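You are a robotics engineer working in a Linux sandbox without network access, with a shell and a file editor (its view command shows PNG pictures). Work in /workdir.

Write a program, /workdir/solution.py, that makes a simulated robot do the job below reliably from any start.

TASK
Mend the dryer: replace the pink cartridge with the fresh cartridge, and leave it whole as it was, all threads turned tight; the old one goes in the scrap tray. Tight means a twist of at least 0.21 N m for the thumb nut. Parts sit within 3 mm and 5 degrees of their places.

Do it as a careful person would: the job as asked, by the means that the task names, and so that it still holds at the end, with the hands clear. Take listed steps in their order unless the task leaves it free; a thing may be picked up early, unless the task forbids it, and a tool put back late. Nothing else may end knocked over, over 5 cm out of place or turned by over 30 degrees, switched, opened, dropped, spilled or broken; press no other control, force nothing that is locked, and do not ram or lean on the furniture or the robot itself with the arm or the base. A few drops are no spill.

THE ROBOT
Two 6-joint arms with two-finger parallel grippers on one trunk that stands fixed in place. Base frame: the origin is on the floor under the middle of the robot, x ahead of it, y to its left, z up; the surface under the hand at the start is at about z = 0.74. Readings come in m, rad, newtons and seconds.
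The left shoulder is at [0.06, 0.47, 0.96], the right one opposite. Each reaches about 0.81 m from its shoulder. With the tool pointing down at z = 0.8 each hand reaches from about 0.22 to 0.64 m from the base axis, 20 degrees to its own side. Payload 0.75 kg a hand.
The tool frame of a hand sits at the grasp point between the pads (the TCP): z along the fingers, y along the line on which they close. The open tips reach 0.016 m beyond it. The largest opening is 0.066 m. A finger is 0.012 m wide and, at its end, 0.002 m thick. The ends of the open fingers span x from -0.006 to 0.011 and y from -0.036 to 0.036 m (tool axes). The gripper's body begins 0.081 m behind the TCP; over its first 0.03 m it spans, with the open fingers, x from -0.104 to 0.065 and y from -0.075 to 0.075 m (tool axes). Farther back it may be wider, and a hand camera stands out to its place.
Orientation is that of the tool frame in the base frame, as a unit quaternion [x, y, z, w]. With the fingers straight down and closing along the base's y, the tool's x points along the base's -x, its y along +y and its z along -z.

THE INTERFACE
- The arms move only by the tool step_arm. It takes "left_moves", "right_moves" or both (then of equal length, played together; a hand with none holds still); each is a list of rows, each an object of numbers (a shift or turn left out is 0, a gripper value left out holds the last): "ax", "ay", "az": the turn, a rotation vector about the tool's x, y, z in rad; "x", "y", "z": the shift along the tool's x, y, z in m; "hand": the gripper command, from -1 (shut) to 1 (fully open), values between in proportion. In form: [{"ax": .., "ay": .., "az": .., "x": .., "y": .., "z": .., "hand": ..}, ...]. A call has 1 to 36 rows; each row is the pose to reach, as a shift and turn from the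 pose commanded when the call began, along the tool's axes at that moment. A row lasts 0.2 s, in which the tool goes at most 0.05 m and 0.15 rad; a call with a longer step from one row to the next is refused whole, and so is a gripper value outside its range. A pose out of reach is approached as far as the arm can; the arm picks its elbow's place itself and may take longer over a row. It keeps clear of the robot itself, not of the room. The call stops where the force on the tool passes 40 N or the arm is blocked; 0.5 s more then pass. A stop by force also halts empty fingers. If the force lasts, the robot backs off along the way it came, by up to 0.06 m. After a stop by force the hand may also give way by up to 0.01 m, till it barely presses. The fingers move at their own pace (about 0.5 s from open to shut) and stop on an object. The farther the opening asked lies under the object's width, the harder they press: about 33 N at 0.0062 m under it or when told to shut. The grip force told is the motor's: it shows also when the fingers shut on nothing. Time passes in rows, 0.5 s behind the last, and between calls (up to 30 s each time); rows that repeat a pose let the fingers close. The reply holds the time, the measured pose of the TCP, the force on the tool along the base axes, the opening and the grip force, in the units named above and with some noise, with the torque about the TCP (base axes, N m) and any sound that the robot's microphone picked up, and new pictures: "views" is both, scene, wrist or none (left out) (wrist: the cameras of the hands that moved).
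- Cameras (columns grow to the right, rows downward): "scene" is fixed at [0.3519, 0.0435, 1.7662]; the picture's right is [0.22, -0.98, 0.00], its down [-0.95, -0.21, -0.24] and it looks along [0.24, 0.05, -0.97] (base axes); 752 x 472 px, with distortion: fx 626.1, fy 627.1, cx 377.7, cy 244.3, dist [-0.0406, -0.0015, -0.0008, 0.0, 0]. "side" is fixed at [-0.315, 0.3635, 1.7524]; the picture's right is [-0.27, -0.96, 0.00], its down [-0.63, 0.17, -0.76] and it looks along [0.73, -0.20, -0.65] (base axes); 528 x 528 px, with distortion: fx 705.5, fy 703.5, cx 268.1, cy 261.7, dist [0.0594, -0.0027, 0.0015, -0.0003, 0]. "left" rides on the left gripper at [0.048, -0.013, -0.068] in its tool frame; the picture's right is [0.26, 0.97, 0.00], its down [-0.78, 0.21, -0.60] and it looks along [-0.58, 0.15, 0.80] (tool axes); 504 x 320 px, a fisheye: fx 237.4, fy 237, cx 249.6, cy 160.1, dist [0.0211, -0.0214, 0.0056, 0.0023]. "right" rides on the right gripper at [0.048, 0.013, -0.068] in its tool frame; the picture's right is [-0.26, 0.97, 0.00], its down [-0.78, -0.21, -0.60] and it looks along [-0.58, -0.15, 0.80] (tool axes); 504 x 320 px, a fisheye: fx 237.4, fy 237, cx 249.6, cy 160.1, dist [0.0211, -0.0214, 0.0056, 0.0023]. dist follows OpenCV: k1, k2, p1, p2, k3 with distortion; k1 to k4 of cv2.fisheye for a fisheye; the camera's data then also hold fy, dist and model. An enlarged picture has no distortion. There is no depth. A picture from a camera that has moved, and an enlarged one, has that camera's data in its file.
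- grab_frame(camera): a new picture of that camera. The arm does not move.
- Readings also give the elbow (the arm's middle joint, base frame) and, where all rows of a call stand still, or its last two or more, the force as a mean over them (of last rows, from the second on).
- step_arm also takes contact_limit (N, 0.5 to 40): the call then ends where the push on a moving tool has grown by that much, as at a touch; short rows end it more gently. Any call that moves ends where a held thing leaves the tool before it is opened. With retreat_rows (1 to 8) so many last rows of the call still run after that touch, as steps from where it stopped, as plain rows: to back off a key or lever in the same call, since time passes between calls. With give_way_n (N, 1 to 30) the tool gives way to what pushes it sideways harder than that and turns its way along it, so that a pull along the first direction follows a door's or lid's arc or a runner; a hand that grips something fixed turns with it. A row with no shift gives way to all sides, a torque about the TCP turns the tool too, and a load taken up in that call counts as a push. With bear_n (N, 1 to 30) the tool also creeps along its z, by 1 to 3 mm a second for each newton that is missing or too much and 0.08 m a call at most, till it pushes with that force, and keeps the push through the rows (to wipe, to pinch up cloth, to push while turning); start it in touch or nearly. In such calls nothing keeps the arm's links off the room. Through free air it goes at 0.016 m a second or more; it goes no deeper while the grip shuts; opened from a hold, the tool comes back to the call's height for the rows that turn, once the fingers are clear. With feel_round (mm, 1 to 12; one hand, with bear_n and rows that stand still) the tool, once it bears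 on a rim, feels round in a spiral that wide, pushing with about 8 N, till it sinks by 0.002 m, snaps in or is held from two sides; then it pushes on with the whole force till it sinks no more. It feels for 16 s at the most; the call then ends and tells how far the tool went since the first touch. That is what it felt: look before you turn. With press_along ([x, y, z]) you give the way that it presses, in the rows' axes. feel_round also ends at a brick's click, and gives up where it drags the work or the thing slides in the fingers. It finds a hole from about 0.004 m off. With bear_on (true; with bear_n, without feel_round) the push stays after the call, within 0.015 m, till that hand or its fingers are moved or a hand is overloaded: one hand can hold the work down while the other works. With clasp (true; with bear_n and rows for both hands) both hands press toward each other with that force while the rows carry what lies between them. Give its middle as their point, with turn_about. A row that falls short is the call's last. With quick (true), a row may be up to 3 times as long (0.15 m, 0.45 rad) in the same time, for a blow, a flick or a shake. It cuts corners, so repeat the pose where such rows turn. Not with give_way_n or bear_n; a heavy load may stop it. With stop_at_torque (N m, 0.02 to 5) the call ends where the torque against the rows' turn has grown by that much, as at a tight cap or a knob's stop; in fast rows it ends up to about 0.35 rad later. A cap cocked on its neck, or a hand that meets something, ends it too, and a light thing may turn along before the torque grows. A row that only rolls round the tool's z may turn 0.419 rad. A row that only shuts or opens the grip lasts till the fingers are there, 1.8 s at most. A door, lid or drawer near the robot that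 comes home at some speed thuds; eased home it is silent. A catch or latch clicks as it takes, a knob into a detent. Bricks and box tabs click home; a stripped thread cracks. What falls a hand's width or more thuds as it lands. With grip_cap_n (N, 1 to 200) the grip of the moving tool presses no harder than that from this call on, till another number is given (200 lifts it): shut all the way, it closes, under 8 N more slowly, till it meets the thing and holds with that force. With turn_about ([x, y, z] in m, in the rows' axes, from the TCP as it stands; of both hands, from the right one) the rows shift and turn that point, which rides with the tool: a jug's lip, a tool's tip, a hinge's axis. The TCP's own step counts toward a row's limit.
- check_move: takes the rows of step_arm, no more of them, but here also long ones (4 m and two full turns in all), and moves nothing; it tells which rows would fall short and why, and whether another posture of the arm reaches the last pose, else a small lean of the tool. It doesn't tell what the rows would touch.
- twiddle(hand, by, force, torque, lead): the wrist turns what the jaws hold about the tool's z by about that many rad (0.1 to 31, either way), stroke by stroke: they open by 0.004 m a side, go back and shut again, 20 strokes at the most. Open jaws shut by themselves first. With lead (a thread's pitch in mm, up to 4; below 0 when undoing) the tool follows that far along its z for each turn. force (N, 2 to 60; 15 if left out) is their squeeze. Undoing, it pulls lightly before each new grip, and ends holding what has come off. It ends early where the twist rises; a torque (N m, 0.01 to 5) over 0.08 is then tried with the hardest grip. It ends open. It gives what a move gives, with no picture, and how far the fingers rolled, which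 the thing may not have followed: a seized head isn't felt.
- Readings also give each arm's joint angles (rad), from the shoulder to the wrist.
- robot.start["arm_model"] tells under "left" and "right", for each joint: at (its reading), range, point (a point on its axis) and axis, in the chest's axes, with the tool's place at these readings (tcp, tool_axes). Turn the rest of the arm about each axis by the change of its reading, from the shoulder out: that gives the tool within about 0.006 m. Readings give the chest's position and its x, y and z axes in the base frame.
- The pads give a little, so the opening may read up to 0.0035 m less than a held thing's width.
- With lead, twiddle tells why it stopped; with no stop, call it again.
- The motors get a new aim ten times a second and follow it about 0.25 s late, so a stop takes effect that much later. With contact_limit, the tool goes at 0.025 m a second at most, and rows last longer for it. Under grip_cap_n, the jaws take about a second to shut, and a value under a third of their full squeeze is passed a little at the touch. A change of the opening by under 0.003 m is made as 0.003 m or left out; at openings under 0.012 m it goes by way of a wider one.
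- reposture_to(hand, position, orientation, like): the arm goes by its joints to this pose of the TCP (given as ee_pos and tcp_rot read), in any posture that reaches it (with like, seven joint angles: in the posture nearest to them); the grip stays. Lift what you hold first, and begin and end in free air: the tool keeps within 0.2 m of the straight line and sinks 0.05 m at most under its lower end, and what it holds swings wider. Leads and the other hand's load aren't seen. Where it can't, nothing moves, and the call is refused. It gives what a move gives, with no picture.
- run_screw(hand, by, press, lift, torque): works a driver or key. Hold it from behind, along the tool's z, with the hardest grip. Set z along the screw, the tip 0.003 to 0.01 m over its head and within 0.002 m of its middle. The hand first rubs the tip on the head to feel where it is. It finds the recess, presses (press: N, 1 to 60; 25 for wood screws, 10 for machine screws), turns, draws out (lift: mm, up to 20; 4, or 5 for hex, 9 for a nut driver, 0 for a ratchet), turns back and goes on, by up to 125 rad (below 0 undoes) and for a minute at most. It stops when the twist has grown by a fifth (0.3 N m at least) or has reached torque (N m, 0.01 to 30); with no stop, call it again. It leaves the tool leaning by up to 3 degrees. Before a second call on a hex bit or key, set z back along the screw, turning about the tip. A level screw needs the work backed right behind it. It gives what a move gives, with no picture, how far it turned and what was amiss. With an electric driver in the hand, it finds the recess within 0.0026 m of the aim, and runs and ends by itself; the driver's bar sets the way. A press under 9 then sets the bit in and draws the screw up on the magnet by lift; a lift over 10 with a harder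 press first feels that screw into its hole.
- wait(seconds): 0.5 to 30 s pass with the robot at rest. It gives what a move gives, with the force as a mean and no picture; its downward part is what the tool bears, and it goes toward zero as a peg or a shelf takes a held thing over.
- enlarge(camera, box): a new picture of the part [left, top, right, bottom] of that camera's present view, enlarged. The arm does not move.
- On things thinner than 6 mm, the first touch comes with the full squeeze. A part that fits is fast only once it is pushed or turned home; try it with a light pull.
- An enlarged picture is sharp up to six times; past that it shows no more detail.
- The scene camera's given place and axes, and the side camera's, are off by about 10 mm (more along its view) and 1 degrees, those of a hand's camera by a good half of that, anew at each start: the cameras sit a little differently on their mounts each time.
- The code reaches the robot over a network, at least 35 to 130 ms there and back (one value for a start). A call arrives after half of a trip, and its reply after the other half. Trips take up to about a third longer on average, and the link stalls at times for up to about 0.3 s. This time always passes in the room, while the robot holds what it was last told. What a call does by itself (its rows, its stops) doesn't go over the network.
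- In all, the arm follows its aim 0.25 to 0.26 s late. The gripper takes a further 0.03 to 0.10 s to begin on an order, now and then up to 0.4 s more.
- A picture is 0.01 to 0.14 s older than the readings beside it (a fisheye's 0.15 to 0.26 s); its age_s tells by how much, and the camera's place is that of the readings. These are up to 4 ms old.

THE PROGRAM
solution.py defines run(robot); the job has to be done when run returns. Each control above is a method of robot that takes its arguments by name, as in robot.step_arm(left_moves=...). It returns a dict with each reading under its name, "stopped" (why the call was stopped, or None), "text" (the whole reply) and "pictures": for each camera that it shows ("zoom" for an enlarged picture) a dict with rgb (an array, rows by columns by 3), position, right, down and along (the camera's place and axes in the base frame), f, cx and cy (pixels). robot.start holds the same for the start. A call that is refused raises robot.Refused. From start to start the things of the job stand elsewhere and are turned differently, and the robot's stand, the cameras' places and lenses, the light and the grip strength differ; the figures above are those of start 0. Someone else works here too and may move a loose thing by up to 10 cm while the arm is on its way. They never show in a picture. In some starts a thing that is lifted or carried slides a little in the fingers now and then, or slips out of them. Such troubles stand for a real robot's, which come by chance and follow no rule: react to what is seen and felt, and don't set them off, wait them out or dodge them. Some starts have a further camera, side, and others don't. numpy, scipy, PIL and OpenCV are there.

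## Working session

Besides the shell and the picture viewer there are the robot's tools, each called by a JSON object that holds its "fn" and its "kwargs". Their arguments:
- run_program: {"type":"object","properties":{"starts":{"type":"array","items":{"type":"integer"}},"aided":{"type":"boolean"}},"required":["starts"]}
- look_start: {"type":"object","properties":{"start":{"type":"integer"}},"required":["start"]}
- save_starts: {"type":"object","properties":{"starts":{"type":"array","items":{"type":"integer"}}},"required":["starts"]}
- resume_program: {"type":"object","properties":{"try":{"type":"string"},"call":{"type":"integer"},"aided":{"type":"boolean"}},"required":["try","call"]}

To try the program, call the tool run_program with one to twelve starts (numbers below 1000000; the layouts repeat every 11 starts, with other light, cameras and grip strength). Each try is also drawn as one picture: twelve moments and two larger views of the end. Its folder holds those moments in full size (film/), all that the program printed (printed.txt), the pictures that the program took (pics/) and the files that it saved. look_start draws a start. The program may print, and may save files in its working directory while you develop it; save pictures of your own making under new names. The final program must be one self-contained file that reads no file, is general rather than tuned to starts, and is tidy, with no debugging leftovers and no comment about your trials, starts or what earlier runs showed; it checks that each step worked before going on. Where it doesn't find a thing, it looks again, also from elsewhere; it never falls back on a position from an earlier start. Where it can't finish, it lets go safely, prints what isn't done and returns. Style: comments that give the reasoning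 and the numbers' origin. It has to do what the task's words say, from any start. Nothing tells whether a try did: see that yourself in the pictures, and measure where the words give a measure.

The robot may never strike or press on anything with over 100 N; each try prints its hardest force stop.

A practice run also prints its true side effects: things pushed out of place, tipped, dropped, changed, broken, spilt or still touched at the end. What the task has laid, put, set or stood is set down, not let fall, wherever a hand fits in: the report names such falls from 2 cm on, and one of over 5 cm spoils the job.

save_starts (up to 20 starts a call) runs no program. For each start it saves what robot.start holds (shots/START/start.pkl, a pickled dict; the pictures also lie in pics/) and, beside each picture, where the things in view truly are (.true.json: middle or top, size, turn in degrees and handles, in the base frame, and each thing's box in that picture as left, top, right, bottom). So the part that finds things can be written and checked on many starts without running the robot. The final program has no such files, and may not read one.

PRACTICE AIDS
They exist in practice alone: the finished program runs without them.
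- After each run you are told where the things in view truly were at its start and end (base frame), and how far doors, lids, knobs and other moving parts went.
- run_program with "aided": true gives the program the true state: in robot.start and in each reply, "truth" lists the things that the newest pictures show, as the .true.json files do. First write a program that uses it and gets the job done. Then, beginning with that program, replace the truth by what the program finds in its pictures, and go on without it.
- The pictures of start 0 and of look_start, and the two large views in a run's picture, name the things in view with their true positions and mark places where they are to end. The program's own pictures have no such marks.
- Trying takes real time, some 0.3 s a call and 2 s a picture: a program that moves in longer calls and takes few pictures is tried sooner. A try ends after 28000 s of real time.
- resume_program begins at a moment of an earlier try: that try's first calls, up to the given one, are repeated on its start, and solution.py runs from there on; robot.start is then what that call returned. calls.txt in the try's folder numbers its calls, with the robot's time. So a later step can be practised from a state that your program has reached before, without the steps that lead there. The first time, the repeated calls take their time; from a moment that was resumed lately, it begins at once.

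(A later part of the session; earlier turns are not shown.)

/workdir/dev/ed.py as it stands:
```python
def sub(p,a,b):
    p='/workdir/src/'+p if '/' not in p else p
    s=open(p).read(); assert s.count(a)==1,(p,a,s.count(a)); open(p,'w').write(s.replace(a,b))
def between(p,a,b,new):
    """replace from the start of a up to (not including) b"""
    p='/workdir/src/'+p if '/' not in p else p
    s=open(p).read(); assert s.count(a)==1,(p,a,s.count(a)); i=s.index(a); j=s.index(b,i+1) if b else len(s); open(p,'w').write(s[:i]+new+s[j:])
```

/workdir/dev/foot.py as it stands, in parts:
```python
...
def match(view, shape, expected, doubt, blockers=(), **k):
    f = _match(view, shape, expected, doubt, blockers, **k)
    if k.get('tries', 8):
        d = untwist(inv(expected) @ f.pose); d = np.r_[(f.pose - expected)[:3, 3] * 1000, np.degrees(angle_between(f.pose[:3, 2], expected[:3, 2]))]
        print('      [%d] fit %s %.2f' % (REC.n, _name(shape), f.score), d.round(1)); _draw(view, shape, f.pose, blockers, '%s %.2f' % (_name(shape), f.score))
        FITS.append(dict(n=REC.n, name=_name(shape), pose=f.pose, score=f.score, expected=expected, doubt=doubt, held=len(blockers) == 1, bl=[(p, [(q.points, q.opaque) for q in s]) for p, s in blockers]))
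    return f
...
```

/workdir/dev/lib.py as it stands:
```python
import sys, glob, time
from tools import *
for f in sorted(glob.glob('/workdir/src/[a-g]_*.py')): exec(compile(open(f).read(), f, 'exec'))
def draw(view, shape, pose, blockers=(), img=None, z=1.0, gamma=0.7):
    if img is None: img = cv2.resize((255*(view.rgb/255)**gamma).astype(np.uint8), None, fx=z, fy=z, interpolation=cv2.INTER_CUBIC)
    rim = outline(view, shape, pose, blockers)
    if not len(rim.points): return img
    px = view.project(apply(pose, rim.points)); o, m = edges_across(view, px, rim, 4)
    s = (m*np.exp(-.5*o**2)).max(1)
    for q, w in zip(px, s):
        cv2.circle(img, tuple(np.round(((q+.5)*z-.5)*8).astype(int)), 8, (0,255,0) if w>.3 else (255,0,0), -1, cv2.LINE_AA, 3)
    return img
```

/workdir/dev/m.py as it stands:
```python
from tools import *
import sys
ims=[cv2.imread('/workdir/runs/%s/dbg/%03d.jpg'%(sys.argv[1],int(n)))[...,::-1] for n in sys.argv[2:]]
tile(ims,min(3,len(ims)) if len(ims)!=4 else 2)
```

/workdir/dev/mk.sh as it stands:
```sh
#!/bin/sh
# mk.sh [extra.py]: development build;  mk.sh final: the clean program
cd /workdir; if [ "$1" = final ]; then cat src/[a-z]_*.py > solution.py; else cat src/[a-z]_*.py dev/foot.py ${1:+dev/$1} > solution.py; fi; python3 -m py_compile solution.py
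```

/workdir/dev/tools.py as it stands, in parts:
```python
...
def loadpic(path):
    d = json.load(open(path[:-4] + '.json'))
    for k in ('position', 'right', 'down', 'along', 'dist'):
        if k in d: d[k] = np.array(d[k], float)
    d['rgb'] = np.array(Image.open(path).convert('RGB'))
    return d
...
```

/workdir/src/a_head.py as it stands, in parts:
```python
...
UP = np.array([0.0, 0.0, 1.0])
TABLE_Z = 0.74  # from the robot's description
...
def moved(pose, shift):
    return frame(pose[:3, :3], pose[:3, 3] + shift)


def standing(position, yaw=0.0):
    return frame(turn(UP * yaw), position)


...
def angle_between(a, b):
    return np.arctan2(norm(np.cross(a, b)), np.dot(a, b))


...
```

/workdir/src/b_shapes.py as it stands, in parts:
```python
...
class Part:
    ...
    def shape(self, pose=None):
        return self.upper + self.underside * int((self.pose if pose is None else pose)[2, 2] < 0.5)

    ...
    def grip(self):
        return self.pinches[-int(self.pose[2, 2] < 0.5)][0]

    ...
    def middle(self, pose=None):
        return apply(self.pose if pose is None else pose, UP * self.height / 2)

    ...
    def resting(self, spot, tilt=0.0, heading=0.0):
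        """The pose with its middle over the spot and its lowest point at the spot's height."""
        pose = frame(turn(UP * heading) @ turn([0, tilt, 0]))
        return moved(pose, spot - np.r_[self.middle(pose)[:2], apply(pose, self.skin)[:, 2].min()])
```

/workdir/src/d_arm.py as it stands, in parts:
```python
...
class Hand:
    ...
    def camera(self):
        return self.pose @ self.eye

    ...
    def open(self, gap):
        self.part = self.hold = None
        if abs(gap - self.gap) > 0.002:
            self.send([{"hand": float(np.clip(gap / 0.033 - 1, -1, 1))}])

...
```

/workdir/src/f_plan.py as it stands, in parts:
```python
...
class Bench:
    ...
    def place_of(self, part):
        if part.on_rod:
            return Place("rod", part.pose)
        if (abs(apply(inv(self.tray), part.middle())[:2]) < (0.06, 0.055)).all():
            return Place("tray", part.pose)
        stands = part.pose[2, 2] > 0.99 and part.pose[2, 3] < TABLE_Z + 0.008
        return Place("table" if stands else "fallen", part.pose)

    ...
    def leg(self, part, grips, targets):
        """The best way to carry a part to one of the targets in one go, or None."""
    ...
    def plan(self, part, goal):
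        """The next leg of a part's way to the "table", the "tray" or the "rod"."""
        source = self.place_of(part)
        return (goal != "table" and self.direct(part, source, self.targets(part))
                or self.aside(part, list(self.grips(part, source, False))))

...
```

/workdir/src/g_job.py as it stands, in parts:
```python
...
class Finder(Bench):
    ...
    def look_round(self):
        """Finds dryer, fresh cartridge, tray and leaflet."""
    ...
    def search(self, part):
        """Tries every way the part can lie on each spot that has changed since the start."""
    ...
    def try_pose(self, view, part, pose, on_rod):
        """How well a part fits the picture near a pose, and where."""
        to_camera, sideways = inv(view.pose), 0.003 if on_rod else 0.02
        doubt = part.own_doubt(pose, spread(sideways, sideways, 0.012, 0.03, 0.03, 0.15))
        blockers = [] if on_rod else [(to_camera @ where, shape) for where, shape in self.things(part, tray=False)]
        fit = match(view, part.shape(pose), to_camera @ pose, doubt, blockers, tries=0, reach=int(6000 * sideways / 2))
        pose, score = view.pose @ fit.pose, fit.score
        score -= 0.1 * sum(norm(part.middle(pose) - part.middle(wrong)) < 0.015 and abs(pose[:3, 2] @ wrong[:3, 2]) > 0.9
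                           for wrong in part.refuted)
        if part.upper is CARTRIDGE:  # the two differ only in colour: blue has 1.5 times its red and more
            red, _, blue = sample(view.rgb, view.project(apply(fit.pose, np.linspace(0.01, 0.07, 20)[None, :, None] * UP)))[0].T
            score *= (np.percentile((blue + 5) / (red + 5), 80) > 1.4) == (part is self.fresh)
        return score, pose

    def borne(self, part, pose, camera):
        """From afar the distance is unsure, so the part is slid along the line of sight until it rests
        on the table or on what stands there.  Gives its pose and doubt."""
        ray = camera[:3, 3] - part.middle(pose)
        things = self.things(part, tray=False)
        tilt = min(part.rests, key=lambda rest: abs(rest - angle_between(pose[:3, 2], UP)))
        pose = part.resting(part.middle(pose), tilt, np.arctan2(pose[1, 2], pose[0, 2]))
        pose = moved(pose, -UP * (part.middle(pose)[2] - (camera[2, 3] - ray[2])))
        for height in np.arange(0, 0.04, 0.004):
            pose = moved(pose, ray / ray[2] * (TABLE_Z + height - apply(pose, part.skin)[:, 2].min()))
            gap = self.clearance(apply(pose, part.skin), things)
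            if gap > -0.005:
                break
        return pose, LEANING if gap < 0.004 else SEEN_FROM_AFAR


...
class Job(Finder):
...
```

```bash
cd /workdir/dev && python3 - <<'E'
from ed import *
sub('g_job.py','''        ray = camera[:3, 3] - part.middle(pose)
        things = self.things(part, tray=False)
        tilt = min(part.rests, key=lambda rest: abs(rest - angle_between(pose[:3, 2], UP)))
        pose = part.resting(part.middle(pose), tilt, np.arctan2(pose[1, 2], pose[0, 2]))
        pose = moved(pose, -UP * (part.middle(pose)[2] - (camera[2, 3] - ray[2])))
''','''        middle, things = part.middle(pose), self.things(part, tray=False)
        ray = camera[:3, 3] - middle
        tilt = min(part.rests, key=lambda rest: abs(rest - angle_between(pose[:3, 2], UP)))
        pose = part.resting(middle, tilt, np.arctan2(pose[1, 2], pose[0, 2]))
        pose = moved(pose, middle - part.middle(pose))
''')
sub('g_job.py','''        fit = match(view, part.shape(pose), to_camera @ pose, doubt, blockers, tries=0, reach=int(6000 * sideways / 2))
''','''        reach = int(view.f * sideways / norm((to_camera @ pose)[:3, 3]))
        fit = match(view, part.shape(pose), to_camera @ pose, doubt, blockers, tries=0, reach=reach)
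''')
E
cat > t12.py <<'E'
from lib import *
class Fake:
    def __init__(s,i): s.start=pickle.load(open(f'../shots/{i}/start.pkl','rb')); s.i=i
    def enlarge(s,**k):
        p=loadpic(f'../shots/{s.i}/pics/000_scene.png'); K=np.array([[p['f'],0,p['cx']],[0,p['fy'],p['cy']],[0,0,1]]); K2=K.copy(); K2[1,1]=p['f']
        p['rgb']=cv2.undistort(p['rgb'],K,p['dist'],None,K2); return dict(pictures=dict(zoom=p))
def job(i):
    j=Job(Fake(i)); j.hover=lambda *a:None; j.look_round()
    if j.dryer[0,1]<0: j.dryer=j.dryer@standing(np.zeros(3),np.pi)
    return j
def go(j,part,goal):
    s=''; t=time.time()
    for k in range(5):
        if j.place_of(part).kind==goal: break
        try: leg=j.plan(part,goal)
        except Trouble as e: s+=' FAIL'; break
        part.pose=leg.place.pose; part.on_rod=leg.place.kind=='rod'; s+=' %s%.0f c%.1f %s %s;'%(leg.grip.hand.side[0],np.degrees(leg.grip.lean),leg.cost,leg.place.kind,part.pose[:2,3].round(2))
        if leg.place.kind=='fallen' and part is j.lid: part.pose=part.resting(np.r_[part.middle()[:2],TABLE_Z])
    return s+' %.0fs'%(time.time()-t)
if __name__=='__main__':
  for i in map(int,sys.argv[1:]):
    j=job(i); print(i,'dryer',j.dryer[:2,3].round(3),'fresh',j.fresh.pose[:2,3].round(3),'tray',j.tray[:2,3].round(3))
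    for part,goal in ((j.nut,'table'),(j.lid,'table'),(j.jacket,'table'),(j.pink,'tray'),(j.fresh,'rod'),(j.jacket,'rod'),(j.lid,'rod'),(j.nut,'rod')):
        print('   ',part.name[:6],go(j,part,goal),flush=True)
E
cat > t24.py <<'E'
from t12 import *
j=job(int(sys.argv[1])); rng=np.random.default_rng(int(sys.argv[1]))
for p in j.parts[:4]: p.on_rod=False; p.lost=True
for part,tilt in ((j.nut,180),(j.nut,90),(j.nut,90),(j.lid,180),(j.lid,136),(j.lid,136),(j.jacket,90),(j.jacket,90),(j.pink,90),(j.pink,90)):
    a=rng.uniform(2.3,5.0); spot=j.dryer[:3,3]+rng.uniform(.1,.17)*np.array([np.cos(a),np.sin(a),0]); h=rng.uniform(0,6.28)
    part.lost=False; part.pose=part.resting(spot,np.radians(tilt),h)
    print(part.name[:6],tilt,spot[:2].round(2),'%3.0f'%np.degrees(h),go(j,part,'tray' if part is j.pink else 'table'),flush=True); part.lost=True
E
(python3 t12.py 0 3 > o1.txt 2>&1 & python3 t24.py 2 > o2.txt 2>&1; wait); cat o1.txt o2.txt
```

```text
0 dryer [0.558 0.207] fresh [0.662 0.13 ] tray [ 0.609 -0.095]
    nut  l0 c1.6 table [0.42 0.16]; 2s
    lid  l5 c1.6 table [0.5  0.34]; 5s
    jacket  l10 c2.2 table [0.38 0.28]; 5s
    pink c  l5 c3.2 table [0.42 0.02]; r25 c1.2 tray [ 0.61 -0.1 ]; 11s
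    fresh   l55 c5.0 table [0.42 0.02]; l5 c0.2 rod [0.56 0.21]; 8s
    jacket  l10 c0.3 rod [0.56 0.21]; 1s
    lid  l5 c0.2 rod [0.56 0.21]; 1s
    nut  l0 c0.2 rod [0.56 0.21]; 0s
3 dryer [0.439 0.356] fresh [0.373 0.273] tray [0.338 0.053]
    nut  l0 c1.5 table [0.6 0.3]; 1s
    lid  l0 c2.2 table [0.56 0.18]; 3s
    jacket  l0 c2.0 table [0.36 0.46]; 3s
    pink c  l0 c0.0 tray [0.34 0.05]; 0s
    fresh   l0 c0.2 rod [0.44 0.36]; 1s
    jacket  l0 c0.0 rod [0.44 0.36]; 0s
    lid  l0 c0.0 rod [0.44 0.36]; 0s
    nut  l0 c0.0 rod [0.44 0.36]; 0s
nut 180 [0.45 0.25] 293  FAIL 1s
nut 90 [0.46 0.32] 262  l-42 c3.6 table [0.44 0.3 ]; 6s
nut 90 [0.48 0.27]  99  l-35 c4.1 table [0.44 0.28]; 5s
lid 180 [0.49 0.12]  54  l-122 c10.3 fallen [0.41 0.19]; 2s
lid 136 [0.44 0.19] 152  l105 c4.4 fallen [0.41 0.2 ]; 1s
lid 136 [0.47 0.11] 246  l-90 c3.3 fallen [0.41 0.2 ]; 2s
jacket 90 [0.46 0.21] 124  l-48 c3.3 table [0.42 0.22]; 6s
jacket 90 [0.43 0.15] 279  l-48 c3.2 table [0.42 0.2 ]; 8s
pink c 90 [0.41 0.23] 169  l-55 c6.3 table [ 0.44 -0.06]; r25 c1.2 tray [ 0.61 -0.12]; 18s
pink c 90 [0.52 0.14]  38  l42 c4.6 table [ 0.44 -0.06]; r25 c1.2 tray [ 0.61 -0.12]; 13s
```

```bash
cd /workdir && sh dev/mk.sh
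```

```text
(no output)
```

{"fn": "run_program", "kwargs": {"starts": [0,1,2,4,5,6]}}

```text
start 0: the program ran to its end; ended at 1060 s after 763 calls; force stops 0; side effects: none; picture: runs/021_start0/film.png
truly, at the start (base frame, m): fresh cartridge middle [0.66, 0.149, 0.777], turned 43.0 degrees; clear jacket middle [0.556, 0.229, 0.809], turned -45.0 degrees; dryer lid middle [0.556, 0.229, 0.862], turned -45.0 degrees; thumb nut middle [0.556, 0.229, 0.884], turned -45.0 degrees; pink cartridge middle [0.556, 0.229, 0.808], turned -45.0 degrees; gel tray top [0.602, -0.074, 0.744], turned -33.0 degrees; leaflet middle [0.773, 0.352, 0.873], turned -54.0 degrees; safety goggles middle [0.45, 0.731, 0.777], turned -30.0 degrees
truly, at the end (base frame, m): fresh cartridge middle [0.556, 0.229, 0.808], turned 77.0 degrees; clear jacket middle [0.556, 0.229, 0.809], turned -46.0 degrees; dryer lid middle [0.556, 0.229, 0.862], turned -49.0 degrees; thumb nut middle [0.556, 0.229, 0.884], turned -137.0 degrees; pink cartridge middle [0.594, -0.092, 0.781], turned -40.0 degrees; gel tray top [0.602, -0.073, 0.744], turned -33.0 degrees; safety goggles middle [0.45, 0.731, 0.777], turned -30.0 degrees
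cpu 119

start 1: the program ran to its end; ended at 942 s after 727 calls; force stops 0; side effects: none; picture: runs/021_start1/film.png
truly, at the start (base frame, m): fresh cartridge middle [0.631, 0.107, 0.777], turned 78.0 degrees; clear jacket middle [0.556, 0.228, 0.809], turned -45.0 degrees; dryer lid middle [0.556, 0.228, 0.862], turned -45.0 degrees; thumb nut middle [0.556, 0.228, 0.884], turned -45.0 degrees; pink cartridge middle [0.556, 0.228, 0.808], turned -45.0 degrees; gel tray top [0.458, 0.056, 0.744], turned -7.0 degrees; scrap tray middle [0.458, 0.056, 0.757], turned -7.0 degrees; leaflet middle [0.728, 0.323, 0.873], turned -39.0 degrees
truly, at the end (base frame, m): fresh cartridge middle [0.556, 0.228, 0.808], turned -12.0 degrees; clear jacket middle [0.556, 0.229, 0.809], turned -48.0 degrees; dryer lid middle [0.557, 0.228, 0.862], turned -34.0 degrees; thumb nut middle [0.556, 0.228, 0.884], turned -139.0 degrees; pink cartridge middle [0.463, 0.056, 0.781], turned -65.0 degrees; gel tray top [0.458, 0.056, 0.744], turned -7.0 degrees; safety goggles middle [0.45, 0.73, 0.777], turned -30.0 degrees
cpu 106

start 2: the program ran to its end; ended at 1017 s after 789 calls; force stops 0; side effects: none; picture: runs/021_start2/film.png
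truly, at the start (base frame, m): fresh cartridge middle [0.654, 0.139, 0.777], turned -158.0 degrees; clear jacket middle [0.556, 0.228, 0.809], turned -45.0 degrees; dryer lid middle [0.556, 0.228, 0.862], turned -45.0 degrees; thumb nut middle [0.556, 0.228, 0.884], turned -45.0 degrees; pink cartridge middle [0.556, 0.228, 0.808], turned -45.0 degrees; gel tray top [0.596, -0.128, 0.744], turned -65.0 degrees; scrap tray middle [0.596, -0.128, 0.757], turned -65.0 degrees; leaflet middle [0.716, 0.435, 0.873], turned -40.0 degrees
truly, at the end (base frame, m): fresh cartridge middle [0.556, 0.229, 0.808], turned -51.0 degrees; clear jacket middle [0.556, 0.228, 0.809], turned -50.0 degrees; dryer lid middle [0.556, 0.228, 0.862], turned -47.0 degrees; thumb nut middle [0.556, 0.228, 0.884], turned -140.0 degrees; pink cartridge middle [0.579, -0.142, 0.781], turned -75.0 degrees; gel tray top [0.597, -0.128, 0.744], turned -65.0 degrees; safety goggles middle [0.45, 0.73, 0.777], turned -30.0 degrees
cpu 116

start 4: the program ran to its end; ended at 855 s after 613 calls; force stops 0; side effects: none; picture: runs/021_start4/film.png
truly, at the start (base frame, m): fresh cartridge middle [0.48, 0.187, 0.777], turned -4.0 degrees; clear jacket middle [0.486, 0.299, 0.809], turned -45.0 degrees; dryer lid middle [0.486, 0.299, 0.862], turned -45.0 degrees; thumb nut middle [0.486, 0.299, 0.884], turned -45.0 degrees; pink cartridge middle [0.486, 0.299, 0.808], turned -45.0 degrees; gel tray top [0.504, -0.008, 0.744], turned -64.0 degrees
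truly, at the end (base frame, m): fresh cartridge middle [0.485, 0.299, 0.808], turned 37.0 degrees; clear jacket middle [0.486, 0.298, 0.809], turned -45.0 degrees; dryer lid middle [0.486, 0.299, 0.862], turned -92.0 degrees; thumb nut middle [0.486, 0.299, 0.884], turned -157.0 degrees; pink cartridge middle [0.499, 0.013, 0.781], turned -67.0 degrees; gel tray top [0.504, -0.008, 0.744], turned -64.0 degrees; safety goggles middle [0.38, 0.801, 0.777], turned -30.0 degrees
Trying again: the lid is not where it was
cpu 87

start 5: the program ran to its end; ended at 1370 s after 1041 calls; force stops 0; side effects: none; picture: runs/021_start5/film.png
truly, at the start (base frame, m): fresh cartridge middle [0.69, 0.166, 0.777], turned -118.0 degrees; clear jacket middle [0.556, 0.228, 0.809], turned -45.0 degrees; dryer lid middle [0.556, 0.228, 0.862], turned -45.0 degrees; thumb nut middle [0.556, 0.228, 0.884], turned -45.0 degrees; pink cartridge middle [0.556, 0.228, 0.808], turned -45.0 degrees; gel tray top [0.496, -0.007, 0.744], turned 160.0 degrees; scrap tray middle [0.496, -0.007, 0.757], turned 160.0 degrees
truly, at the end (base frame, m): fresh cartridge middle [0.556, 0.229, 0.808], turned -27.0 degrees; clear jacket middle [0.557, 0.229, 0.809], turned -48.0 degrees; dryer lid middle [0.556, 0.229, 0.862], turned -3.0 degrees; thumb nut middle [0.556, 0.228, 0.884], turned -133.0 degrees; pink cartridge middle [0.484, 0.01, 0.781], turned -50.0 degrees; gel tray top [0.496, -0.007, 0.744], turned 160.0 degrees; safety goggles middle [0.45, 0.73, 0.777], turned -30.0 degrees
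Trying again: the pink cartridge sits too crooked in the fingers for its place
Trying again: the lid slipped out
cpu 168

start 6: the program ran to its end; ended at 946 s after 670 calls; force stops 0; side effects: none; picture: runs/021_start6/film.png
truly, at the start (base frame, m): fresh cartridge middle [0.598, 0.15, 0.777], turned -13.0 degrees; clear jacket middle [0.486, 0.299, 0.809], turned -45.0 degrees; dryer lid middle [0.486, 0.299, 0.862], turned -45.0 degrees; thumb nut middle [0.486, 0.299, 0.884], turned -45.0 degrees; pink cartridge middle [0.486, 0.299, 0.808], turned -45.0 degrees; gel tray top [0.518, -0.041, 0.744], turned -74.0 degrees; scrap tray middle [0.518, -0.041, 0.757], turned -74.0 degrees
truly, at the end (base frame, m): fresh cartridge middle [0.486, 0.299, 0.808], turned -4.0 degrees; clear jacket middle [0.486, 0.299, 0.809], turned -46.0 degrees; dryer lid middle [0.486, 0.299, 0.862], turned -60.0 degrees; thumb nut middle [0.486, 0.299, 0.884], turned -134.0 degrees; pink cartridge middle [0.504, -0.022, 0.781], turned -80.0 degrees; gel tray top [0.518, -0.041, 0.744], turned -74.0 degrees; safety goggles middle [0.38, 0.801, 0.777], turned -30.0 degrees; leaflet middle [0.599, 0.446, 0.873], turned -35.0 degrees
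Trying again: something is in the way of the pink cartridge
cpu 103
```

```bash
cd /workdir; for s in 0 1 2 4 5 6; do echo == $s; grep -E "tighten ->|Trying|While|STOP|SOUND|secure|search ->|spot" runs/021_start$s/out.txt | cut -c1-150; done
```

```text
== 0
    [390] secure -> True  
    [477] secure -> True  
    [576] secure -> True  
   [744] STOP stopped in row 4 (left hand): the torque grew by the amount asked; the commanded pose is now the measured one
    [759] tighten -> True 0.365 (6s)
    [759] secure -> True  (8s)
      [763] spot pink cartridge 0.59 [595. -87. 788.] tilt 1
    [763] search -> None tray [598. -89. 778.] tilt 0  
== 1
    [356] secure -> True  
    [452] secure -> True  
    [548] secure -> True  
   [706] STOP stopped in row 4 (left hand): the torque grew by the amount asked; the commanded pose is now the measured one
    [723] tighten -> True 0.33499999999999996 (6s)
    [723] secure -> True  (7s)
      [727] spot pink cartridge 0.52 [462.  51. 795.] tilt 1
    [727] search -> None tray [461.  55. 778.] tilt 0  
== 2
    [342] secure -> True  
    [421] secure -> True  
    [614] secure -> True  
   [754] STOP stopped in row 4 (left hand): the torque grew by the amount asked; the commanded pose is now the measured one
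    [785] tighten -> True 0.37500000000000006 (8s)
    [785] secure -> True  (9s)
      [789] spot pink cartridge 0.60 [ 573. -142.  793.] tilt 2
    [789] search -> None tray [ 576. -142.  778.] tilt 0  
== 4
    [302] secure -> True  
    [373] secure -> True  
Trying again: the lid is not where it was
      [382] spot lid -0.66 [488. 298. 855.] tilt 14
      [383] spot lid 0.56 [303. 233. 737.] tilt 1
    [383] search -> None table [304. 228. 754.] tilt 0  (5s)
    [459] secure -> True  
   [597] STOP stopped in row 3 (left hand): the torque grew by the amount asked; the commanded pose is now the measured one
    [609] tighten -> True 0.38 (6s)
    [609] secure -> True  (7s)
      [613] spot pink cartridge 0.63 [502.  17. 770.] tilt 1
    [613] search -> None tray [501.  16. 778.] tilt 0  (3s)
== 5
Trying again: the pink cartridge sits too crooked in the fingers for its place
      [235] spot pink cartridge 0.18 [554. 226. 806.] tilt 1
      [236] spot pink cartridge 0.71 [338.  82. 782.] tilt 1
    [236] search -> None table [338.  82. 778.] tilt 0  
    [392] secure -> True  
    [483] secure -> False  
    [575] secure -> True  
   [588] STOP stopped in row 5 (left hand): the held thing left the tool; the commanded pose is now the measured one
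Trying again: the lid slipped out
      [593] spot lid 0.12 [565. 234. 831.] tilt 4
      [594] spot lid 0.46 [375. 216. 754.] tilt 1
      [595] spot lid 0.08 [504. 360. 752.] tilt 136
      [596] spot lid 0.16 [587. 232. 757.] tilt 136
      [597] spot lid 0.39 [493.  10. 755.] tilt 133
      [598] spot lid 0.00 [704. 170. 760.] tilt 136
      [599] spot lid 0.13 [363. 841. 757.] tilt 131
      [600] spot lid 0.18 [ 459. -507.  775.] tilt 131
      [601] spot lid 0.15 [ 361. -556.  765.] tilt 141
    [601] search -> None table [375. 216. 754.] tilt 0  (30s)
    [730] secure -> True  
   [1020] STOP stopped in row 4 (left hand): the torque grew by the amount asked; the commanded pose is now the measured one
    [1037] tighten -> True 0.38 (7s)
    [1037] secure -> True  (8s)
      [1041] spot pink cartridge 0.62 [483.  11. 787.] tilt 1
    [1041] search -> None tray [484.  10. 778.] tilt 0  
== 6
Trying again: something is in the way of the pink cartridge
      [232] spot pink cartridge -0.00 [484. 294. 805.] tilt 8
      [233] spot pink cartridge 0.60 [478. 140. 782.] tilt 1
    [233] search -> None table [478. 141. 778.] tilt 0  
    [348] secure -> True  
    [450] secure -> True  
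    [509] secure -> True  
   [651] STOP stopped in row 4 (left hand): the torque grew by the amount asked; the commanded pose is now the measured one
    [666] tighten -> True 0.36 (7s)
    [666] secure -> True  (8s)
      [670] spot pink cartridge 0.61 [504. -24. 787.] tilt 1
    [670] search -> None tray [506. -23. 778.] tilt 0  
```

View /workdir/runs/021_start0/film.png

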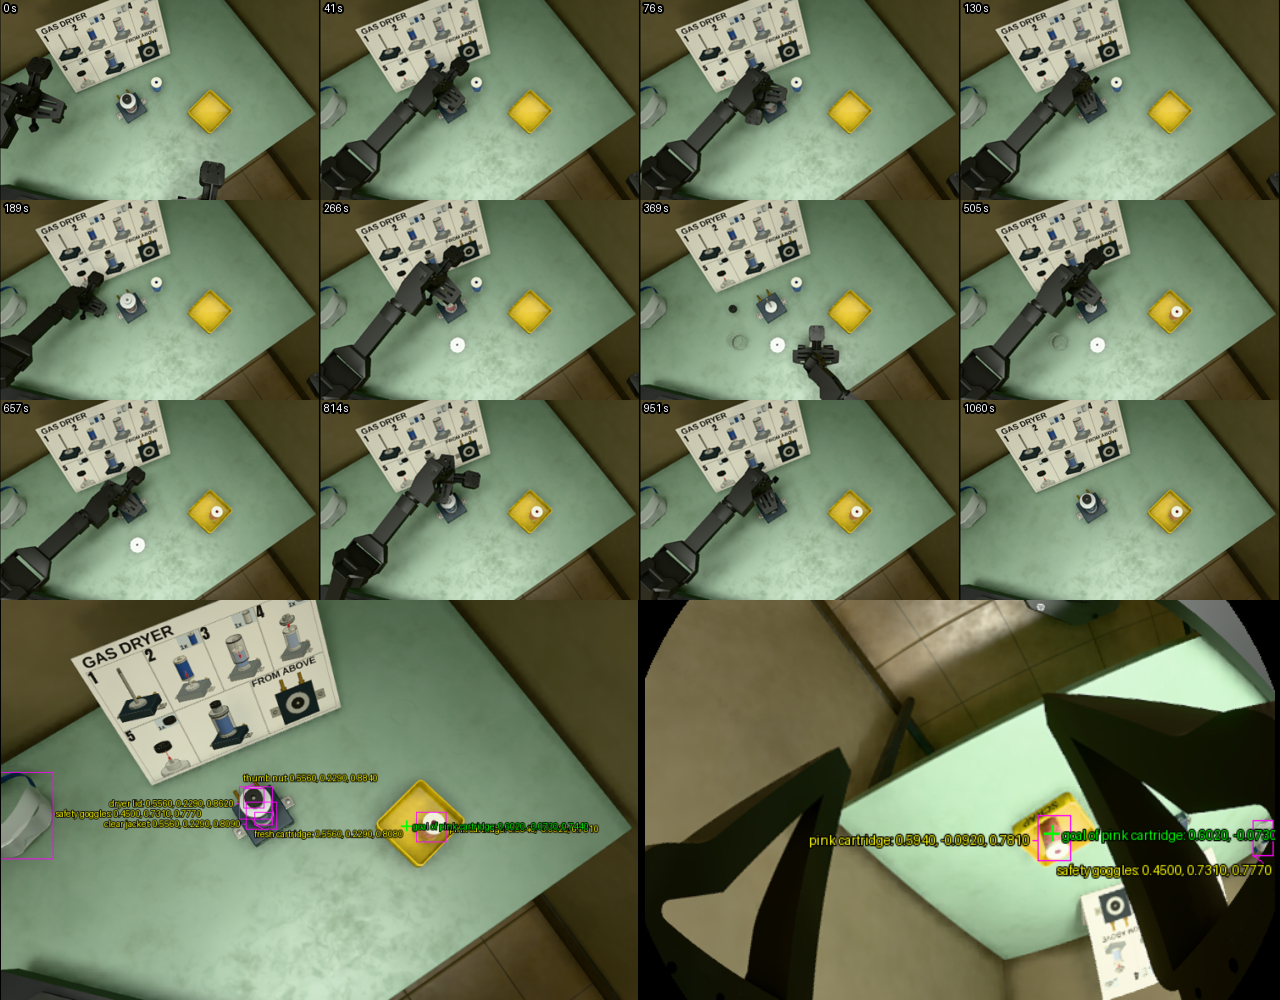

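```bash
cd /workdir && cat > dev/o.py <<'E'
import sys,re
run,a,b=sys.argv[1],int(sys.argv[2]),int(sys.argv[3]); n=0; fit=''
for l in open('/workdir/runs/%s/out.txt'%run):
    m=re.search(r'\[(\d+)[\] ]',l)
    if m: n=int(m.group(1))
    if not a<=n<=b: continue
    l=re.sub(r' +',' ',l.strip()).replace('[ ','[').replace(' ]',']').replace(' -> None','').replace(' -> True','+').replace(' -> False','-')
    m=re.match(r'\[\d+\] fit (\w+) (\S+)',l)
    if m and len(sys.argv)<5: fit+=' '+m.group(2); continue
    if 'sight_dryer+' in l and len(sys.argv)<5: continue
    print(l[:170]+(' {%s}'%fit.strip() if fit else '')); fit=''
E
python3 dev/o.py 021_start5 175 235; echo; python3 dev/o.py 021_start5 410 600; echo;  python3 dev/o.py 021_start5 730 1000
```

```text
[184] sight_hold+ pinch [3.3 0. 9.8] tilt [-4.4 -0.2] gap 54.5 {0.47}
[184 t279] set_down L table[440. 160. 740.]
[187] sight_hold+ pinch [3.3 0. 9.9] tilt [-4.5 -0.3] gap 54.5 {0.49}
[189] lower+ foot [-117.5 -68.6 11.1] tilt [-0.1 -0.1]
[194] lower- foot [-115.6 -69.9 0.8] tilt [-0.3 0.3]
[199] sight_part jacket [-116.2 -69.5 0.] tilt 0.0 err [1.8 -1.4 0.8 -1.7 0.4 0.9] {0.49}
[199 t300] bring pink tray
[199] plan -> Leg(1.13 left lean 10 tray[481.7 10.4 744.])
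[199 t300] pick pink left lean 10
[202] sight_part pink [-2.3 0.5 32.2] tilt 1.3 err [0.1 -0.3 1.3 -2.2 -0.8 0.7] {0.51 0.41}
[206] sight_part pink [-2.6 0.4 31.6] tilt 1.0 err [-0.4 0. 1.2 -2.1 -1.1 0.9] {0.61 0.36}
[212] sight_hold+ pinch [2.1 0.1 13.7] tilt [-8.3 -0.5] gap 39.2 {0.50}
[215] sight_hold+ pinch [2.1 0.1 13.7] tilt [-8.3 -0.5] gap 39.2 {0.49}
[215 t322] set_down L tray[481.7 10.4 744.]
Trying again: the pink cartridge sits too crooked in the fingers for its place
[215 t322] get_clear L pink
[215 t322] set_down L table[340. 80. 740.]
[218] sight_hold+ pinch [2.1 0.2 13.7] tilt [-8.3 -0.5] gap 39.2 {0.52}
[221] lower+ foot [-218.5 -148.9 10.4] tilt [0.3 0.2]
[226] lower- foot [-216.5 -149.4 0.1] tilt [-0.3 0.1]
[231] sight_part pink [-216.3 -149.2 0.] tilt 0.0 err [1.8 -1.8 0.6 -1.8 0.5 0.9] {0.35}
[231 t348] get_clear R pink
[231 t348] search pink
[235] spot pink cartridge 0.18 [554. 226. 806.] tilt 1

[410] sight_hold+ pinch [3.4 -0. 13.3] tilt [-5.1 0.2] gap 54.5 {0.51}
[413] sight_hold+ pinch [3.4 -0.1 13.2] tilt [-5.1 0.2] gap 54.5 {0.49}
[413 t586] mount L
[416] sight_hold+ pinch [3.4 -0. 13.3] tilt [-5. 0.2] gap 54.5 {0.47}
[416] sight_both -> [580.8 263.6 898.1] foot [23.3 35.2 158.1] tilt [0.4 0.7] {0.65}
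[422] sight_hold+ pinch [3.4 0. 13.3] tilt [-5.1 0.1] gap 54.5 {0.46}
[422] sight_both -> [556.6 228. 889.7] foot [-0.9 -0.4 149.7] tilt [0.4 -0.3] {0.67}
[432] sight_hold+ pinch [3.4 0. 13.3] tilt [-5.1 0.1] gap 54.5 {0.45}
[432] sight_both -> [556.8 228.8 889.2] foot [-0.6 0.5 149.2] tilt [0.3 -0.1] {0.69}
[440] sight_hold+ pinch [3.4 0. 13.3] tilt [-5. 0.2] gap 54.5 {0.47}
[440] sight_both -> [557.5 228. 889.8] foot [0.1 -0.4 149.8] tilt [0.2 0.1] {0.70}
[440] line_up -> [559.4 227.4 971.6] foot [0.1 -0.4 149.8] tilt [0.2 0.1] (3s)
[450] lower+ foot [0.2 0.3 133.8] tilt [0. -0.1]
[460] lower+ foot [-2. 0.5 34.3] tilt [0.3 -0.1]
[475] lower- foot [1.2 -0.5 24.] tilt [-0.3 0.1]
[477] sight_hold+ pinch [3.3 0.3 13.7] tilt [-5.1 -0.4] gap 54.5 {0.48}
[483] sight_part jacket [2.1 2.4 24.4] tilt 2.3 err [-0. -1.3 0.3 -2.4 -0.4 0.3] {0.64 0.35}
[483] secure-
[483] plan -> Leg(0.21 left lean 5 rod[557.5 228.4 764.])
[483 t666] pick jacket left lean 5
[486] sight_part jacket [6.5 0.8 23.2] tilt 3.7 err [2.2 -1.1 1.3 -1.7 1. 0.6] {0.17 0.48 0.30}
[491] sight_part jacket [7.5 -0.2 24.2] tilt 5.0 err [1.1 -0.4 0.7 -1.7 0.5 0.8] {0.55 0.38}
[500] sight_hold+ pinch [5.9 -0.1 13.7] tilt [-10.3 2.1] gap 54.8 {0.39}
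[503] sight_hold+ pinch [5.9 -0. 13.5] tilt [-10.3 1.7] gap 54.8 {0.42}
[503 t694] mount L
[506] sight_hold+ pinch [5.8 0.1 13.4] tilt [-9.9 1.7] gap 54.8 {0.43}
[506] sight_both -> [583.5 268.2 902.6] foot [26. 39.8 162.6] tilt [-0.1 -0.1] {0.60}
[517] sight_hold+ pinch [5.9 -0.1 13.7] tilt [-10.3 2.] gap 54.8 {0.43}
[517] sight_both -> [555.5 227.5 888.3] foot [-2. -0.8 148.3] tilt [0.7 0.1] {0.63}
[527] sight_hold+ pinch [5.8 -0.2 13.8] tilt [-10.3 2.] gap 54.8 {0.44}
[527] sight_both -> [558.9 228.3 891.] foot [1.5 -0.1 151.] tilt [-0.3 0.1] {0.63}
[530] sight_hold+ pinch [5.9 -0.2 13.8] tilt [-10.3 2.] gap 54.8 {0.43}
[530] sight_both -> [558. 228.7 891.2] foot [0.6 0.4 151.2] tilt [-0.1 -0.1] {0.65}
[536] sight_hold+ pinch [5.8 -0.2 13.8] tilt [-10.3 2.] gap 54.8 {0.44}
[536] sight_both -> [557. 228.3 889.8] foot [-0.5 -0.1 149.8] tilt [0.2 0.2] {0.66}
[536] line_up -> [560.3 226.6 972.6] foot [-0.5 -0.1 149.8] tilt [0.2 0.2] (4s)
[541] lower+ foot [-0.1 1.3 134.1] tilt [0.2 -0.2]
[551] lower+ foot [-1.3 0.5 34.2] tilt [0.4 -0.1]
[567] lower- foot [1.3 -2.6 23.7] tilt [-0.3 0.4]
[569] sight_hold+ pinch [4.9 -0.5 14.8] tilt [-9. 1.5] gap 54.0 {0.37}
[575] sight_part jacket [-0.1 0.4 24.] tilt 0.0 err [-0.3 -1.3 0.2 -2.3 -0.5 0.2] {0.64 0.44}
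[575] secure+
[575 t773] bring lid rod
[575] plan -> Leg(0.16 left lean 5 rod[557.5 228.4 848.])
[575 t773] pick lid left lean 5
[579] sight_part lid [-155.1 49.9 0.] tilt 0.0 err [0.4 -1.5 0.3 -1.8 -0.5 0.1] {0.40}
[583] sight_part lid [-155.2 49.6 -0.] tilt 0.1 err [0.4 -1.3 0.4 -1.6 -0.5 0.1] {0.45}
[587] sight_hold+ pinch [2.7 0.1 13.1] tilt [-5.1 0.6] gap 25.4 {0.43}
[587 t789] mount L
[588] STOP stopped in row 5 (left hand): the held thing left the tool; the commanded pose is now the measured one
Trying again: the lid slipped out
[588 t792] get_clear L lid
[590 t795] get_clear R lid
[590 t795] search lid
[593] spot lid 0.12 [565. 234. 831.] tilt 4
[594] spot lid 0.46 [375. 216. 754.] tilt 1
[595] spot lid 0.08 [504. 360. 752.] tilt 136
[596] spot lid 0.16 [587. 232. 757.] tilt 136
[597] spot lid 0.39 [493. 10. 755.] tilt 133
[598] spot lid 0.00 [704. 170. 760.] tilt 136
[599] spot lid 0.13 [363. 841. 757.] tilt 131
[600] spot lid 0.18 [459. -507. 775.] tilt 131

[730] sight_part lid [-0.5 0.2 108.5] tilt 0.8 err [0. -1.1 0.1 -2.2 -0.6 0.1] {0.66 0.46}
[730] secure+
[730 t975] bring nut rod
[730] plan -> Leg(0.10 left lean 0 rod[557.5 228.4 875.5])
[730 t975] pick nut left lean 0
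[734] sight_part nut [-56.1 131. -0.] tilt 0.0 err [0.4 -0.9 0.6 -2.2 -0.5 0.1] {0.59}
[741] sight_part nut [-56.1 131. -0.] tilt 0.0 err [0.1 -1.1 0.7 -2.2 -0.5 0.1] {0.56}
[747] sight_hold+ pinch [0.4 0.3 12.6] tilt [0.3 -0.2] gap 30.8 {0.54}
[747 t996] mount L
[750] sight_hold+ pinch [0.2 0.3 12.8] tilt [0.6 -0.1] gap 30.8 {0.55}
[750] sight_both -> [579.3 270.3 892.4] foot [21.9 42. 152.4] tilt [0.5 -0.3] {0.54}
[758] sight_hold+ pinch [0.3 0.3 12.8] tilt [0.3 -0.1] gap 30.8 {0.52}
[758] sight_both -> [558. 227.4 890.4] foot [0.6 -0.9 150.4] tilt [0.7 0.7] {0.59}
[768] sight_hold+ pinch [0.3 0.3 12.8] tilt [0.2 -0.1] gap 30.8 {0.53}
[768] sight_both -> [558.6 227.8 892.9] foot [1.1 -0.6 152.9] tilt [-0.2 0.1] {0.60}
[778] sight_hold+ pinch [0.4 0.3 12.7] tilt [0.3 -0.1] gap 30.8 {0.51}
[778] sight_both -> [556.4 227.7 891.2] foot [-1. -0.7 151.2] tilt [0.1 -0.] {0.59}
[781] sight_hold+ pinch [0.4 0.3 12.7] tilt [0.2 -0.2] gap 30.8 {0.52}
[781] sight_both -> [557.7 228.3 890.6] foot [0.3 -0.1 150.6] tilt [-0.1 -0.1] {0.61}
[781] line_up -> [557.4 228.9 908.7] foot [0.3 -0.1 150.6] tilt [-0.1 -0.1]
[786] lower- foot [0.8 0.2 143.4] tilt [-0.1 0.1]
[788] sight_hold+ pinch [0.9 0.2 12.5] tilt [1.5 -0.3] gap 30.8 {0.49}
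[788] sight_both -> [558.4 228.4 883.7] foot [1. 0. 143.7] tilt [0.8 -0.7] {0.58}
[799] sight_hold+ pinch [0.8 0.3 12.7] tilt [1.9 -0.5] gap 30.8 {0.52}
[799] sight_both -> [557.2 229.7 889.4] foot [-0.3 1.3 149.4] tilt [0.1 -0.] {0.64}
[799] line_up -> [556.8 229.5 908.5] foot [-0.3 1.3 149.4] tilt [0.1 -0.]
[806] lower- foot [-0. 1.3 143.3] tilt [-0. -0.1]
[808] sight_hold+ pinch [2.5 0.2 12.4] tilt [2.5 -0.6] gap 30.2 {0.49}
[808] sight_both -> [558.2 228.7 883.7] foot [0.8 0.3 143.7] tilt [0.5 -0.4] {0.63}
[820] sight_hold+ pinch [2.3 0.3 12.5] tilt [2.8 -0.6] gap 30.2 {0.52}
[820] sight_both -> [557.5 227. 891.3] foot [0. -1.4 151.3] tilt [-0.1 0.] {0.65}
[824] sight_hold+ pinch [2.4 0.3 12.5] tilt [2.8 -0.6] gap 30.2 {0.52}
[824] sight_both -> [557.4 227.9 891.4] foot [-0. -0.5 151.4] tilt [-0.1 -0.] {0.66}
[824] line_up -> [555.8 230.8 908.4] foot [-0. -0.5 151.4] tilt [-0.1 -0.]
[829] lower- foot [-0. 1.7 143.8] tilt [0.3 -0.2]
[831] sight_hold+ pinch [3.7 0.2 13.] tilt [3.2 -0.5] gap 30.0 {0.52}
[831] sight_both -> [558.2 228.8 883.6] foot [0.8 0.4 143.6] tilt [0.5 -0.6] {0.65}
[837] sight_hold+ pinch [3.7 0.2 12.9] tilt [3.4 -0.6] gap 30.0 {0.53}
[837] sight_both -> [558.9 228.4 891.] foot [1.4 0.1 151.] tilt [0.2 -0.3] {0.64}
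[837] line_up -> [554.8 232. 908.7] foot [1.4 0.1 151.] tilt [0.2 -0.3]
[846] lower- foot [1.3 -0.1 143.5] tilt [-0.2 0.3]
[848] sight_hold+ pinch [4.1 -0.3 11.8] tilt [12.6 -0.8] gap 30.2 {0.36}
[848] sight_both -> [558.7 229.1 884.6] foot [1.2 0.8 144.6] tilt [5.7 -6.9] {0.65}
[860] sight_hold+ pinch [3.1 0.2 12.6] tilt [12.8 -0.7] gap 30.2 {0.63}
[860] sight_both -> [557.2 230.9 888.7] foot [-0.3 2.6 148.7] tilt [-0.1 -0.3] {0.66}
[870] sight_hold+ pinch [3.1 0.2 12.6] tilt [12.9 -0.8] gap 30.2 {0.63}
[870] sight_both -> [556.9 228.4 890.1] foot [-0.5 -0. 150.1] tilt [0.2 0.2] {0.65}
[880] sight_hold+ pinch [3.1 0.2 12.7] tilt [12.9 -0.7] gap 30.2 {0.64}
[880] sight_both -> [556.9 228.8 890.] foot [-0.6 0.4 150.] tilt [-0.1 -0.2] {0.66}
[880] line_up -> [553.7 232.9 907.6] foot [-0.6 0.4 150.] tilt [-0.1 -0.2]
[885] lower- foot [3.7 0.6 146.1] tilt [-0.8 0.4]
[887] sight_hold+ pinch [3.1 0.2 12.7] tilt [12.9 -0.8] gap 30.2 {0.66}
[887] sight_both -> [561.5 228.8 886.3] foot [4.1 0.5 146.3] tilt [-0.8 0.4] {0.64}
[899] sight_hold+ pinch [3.1 0.2 12.6] tilt [12.8 -0.6] gap 30.2 {0.63}
[899] sight_both -> [557.6 226.4 891.] foot [0.1 -2. 151.] tilt [-0.4 0.2] {0.66}
[907] sight_hold+ pinch [3.1 0.2 12.6] tilt [12.8 -0.6] gap 30.2 {0.63}
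[907] sight_both -> [557.1 227.6 890.5] foot [-0.3 -0.8 150.5] tilt [0.1 0.1] {0.66}
[907] line_up -> [553.6 232.8 907.6] foot [-0.3 -0.8 150.5] tilt [0.1 0.1]
[914] lower- foot [1.1 -0.2 143.3] tilt [-0.4 0.3]
[916] sight_hold+ pinch [3.2 0.2 12.6] tilt [13.6 -1.] gap 30.2 {0.65}
[916] sight_both -> [558.4 228.4 883.4] foot [0.9 0. 143.4] tilt [0.4 -0.2] {0.66}
[924] sight_part nut [0.2 -0.2 142.4] tilt 0.0 err [-0.2 -1.1 -0.1 -2.2 -0.6 0.] {0.69 0.62}
[924 t1190] tighten L
[928] sight_part nut [-0. -0.2 143.] tilt 0.1 err [0.7 -1.6 0.5 -2.8 -0.1 -0.1] {0.53 0.64}
[933] lower- foot [0.4 -0.2 142.9] tilt [-0.3 0.2]
[939] sight_part nut [0.3 -0.1 142.6] tilt 0.1 err [0.9 -1.2 0.8 -2.8 0. 0.2] {0.58 0.62}
[949] lower- foot [0.5 0.3 142.6] tilt [-0.6 0.2]
[955] sight_part nut [0.2 -0. 141.6] tilt 0.0 err [0.9 -0.9 0.9 -2.8 0.1 0.2] {0.60 0.60}
[963] lower- foot [0.5 0.4 141.1] tilt [-0.1 -0.]
[969] sight_part nut [0.5 0. 140.7] tilt 0.1 err [0.9 -1.1 0.9 -2.8 0.1 0.2] {0.59 0.62}
[973] lower- foot [0.7 0.3 140.7] tilt [-0.2 -0.]
[979] sight_part nut [0.4 -0.1 139.2] tilt 0.1 err [1.2 -1.2 0.5 -2.8 0. 0.3] {0.57 0.63}
[993] sight_part nut [0.2 -0.1 137.8] tilt 0.0 err [1.1 -1.4 0.4 -2.8 0.1 0.2] {0.57 0.65}
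```

```bash
cd /workdir/dev && python3 m.py 021_start5 477 483 486 491 500 575
```

```text
(no output)
```

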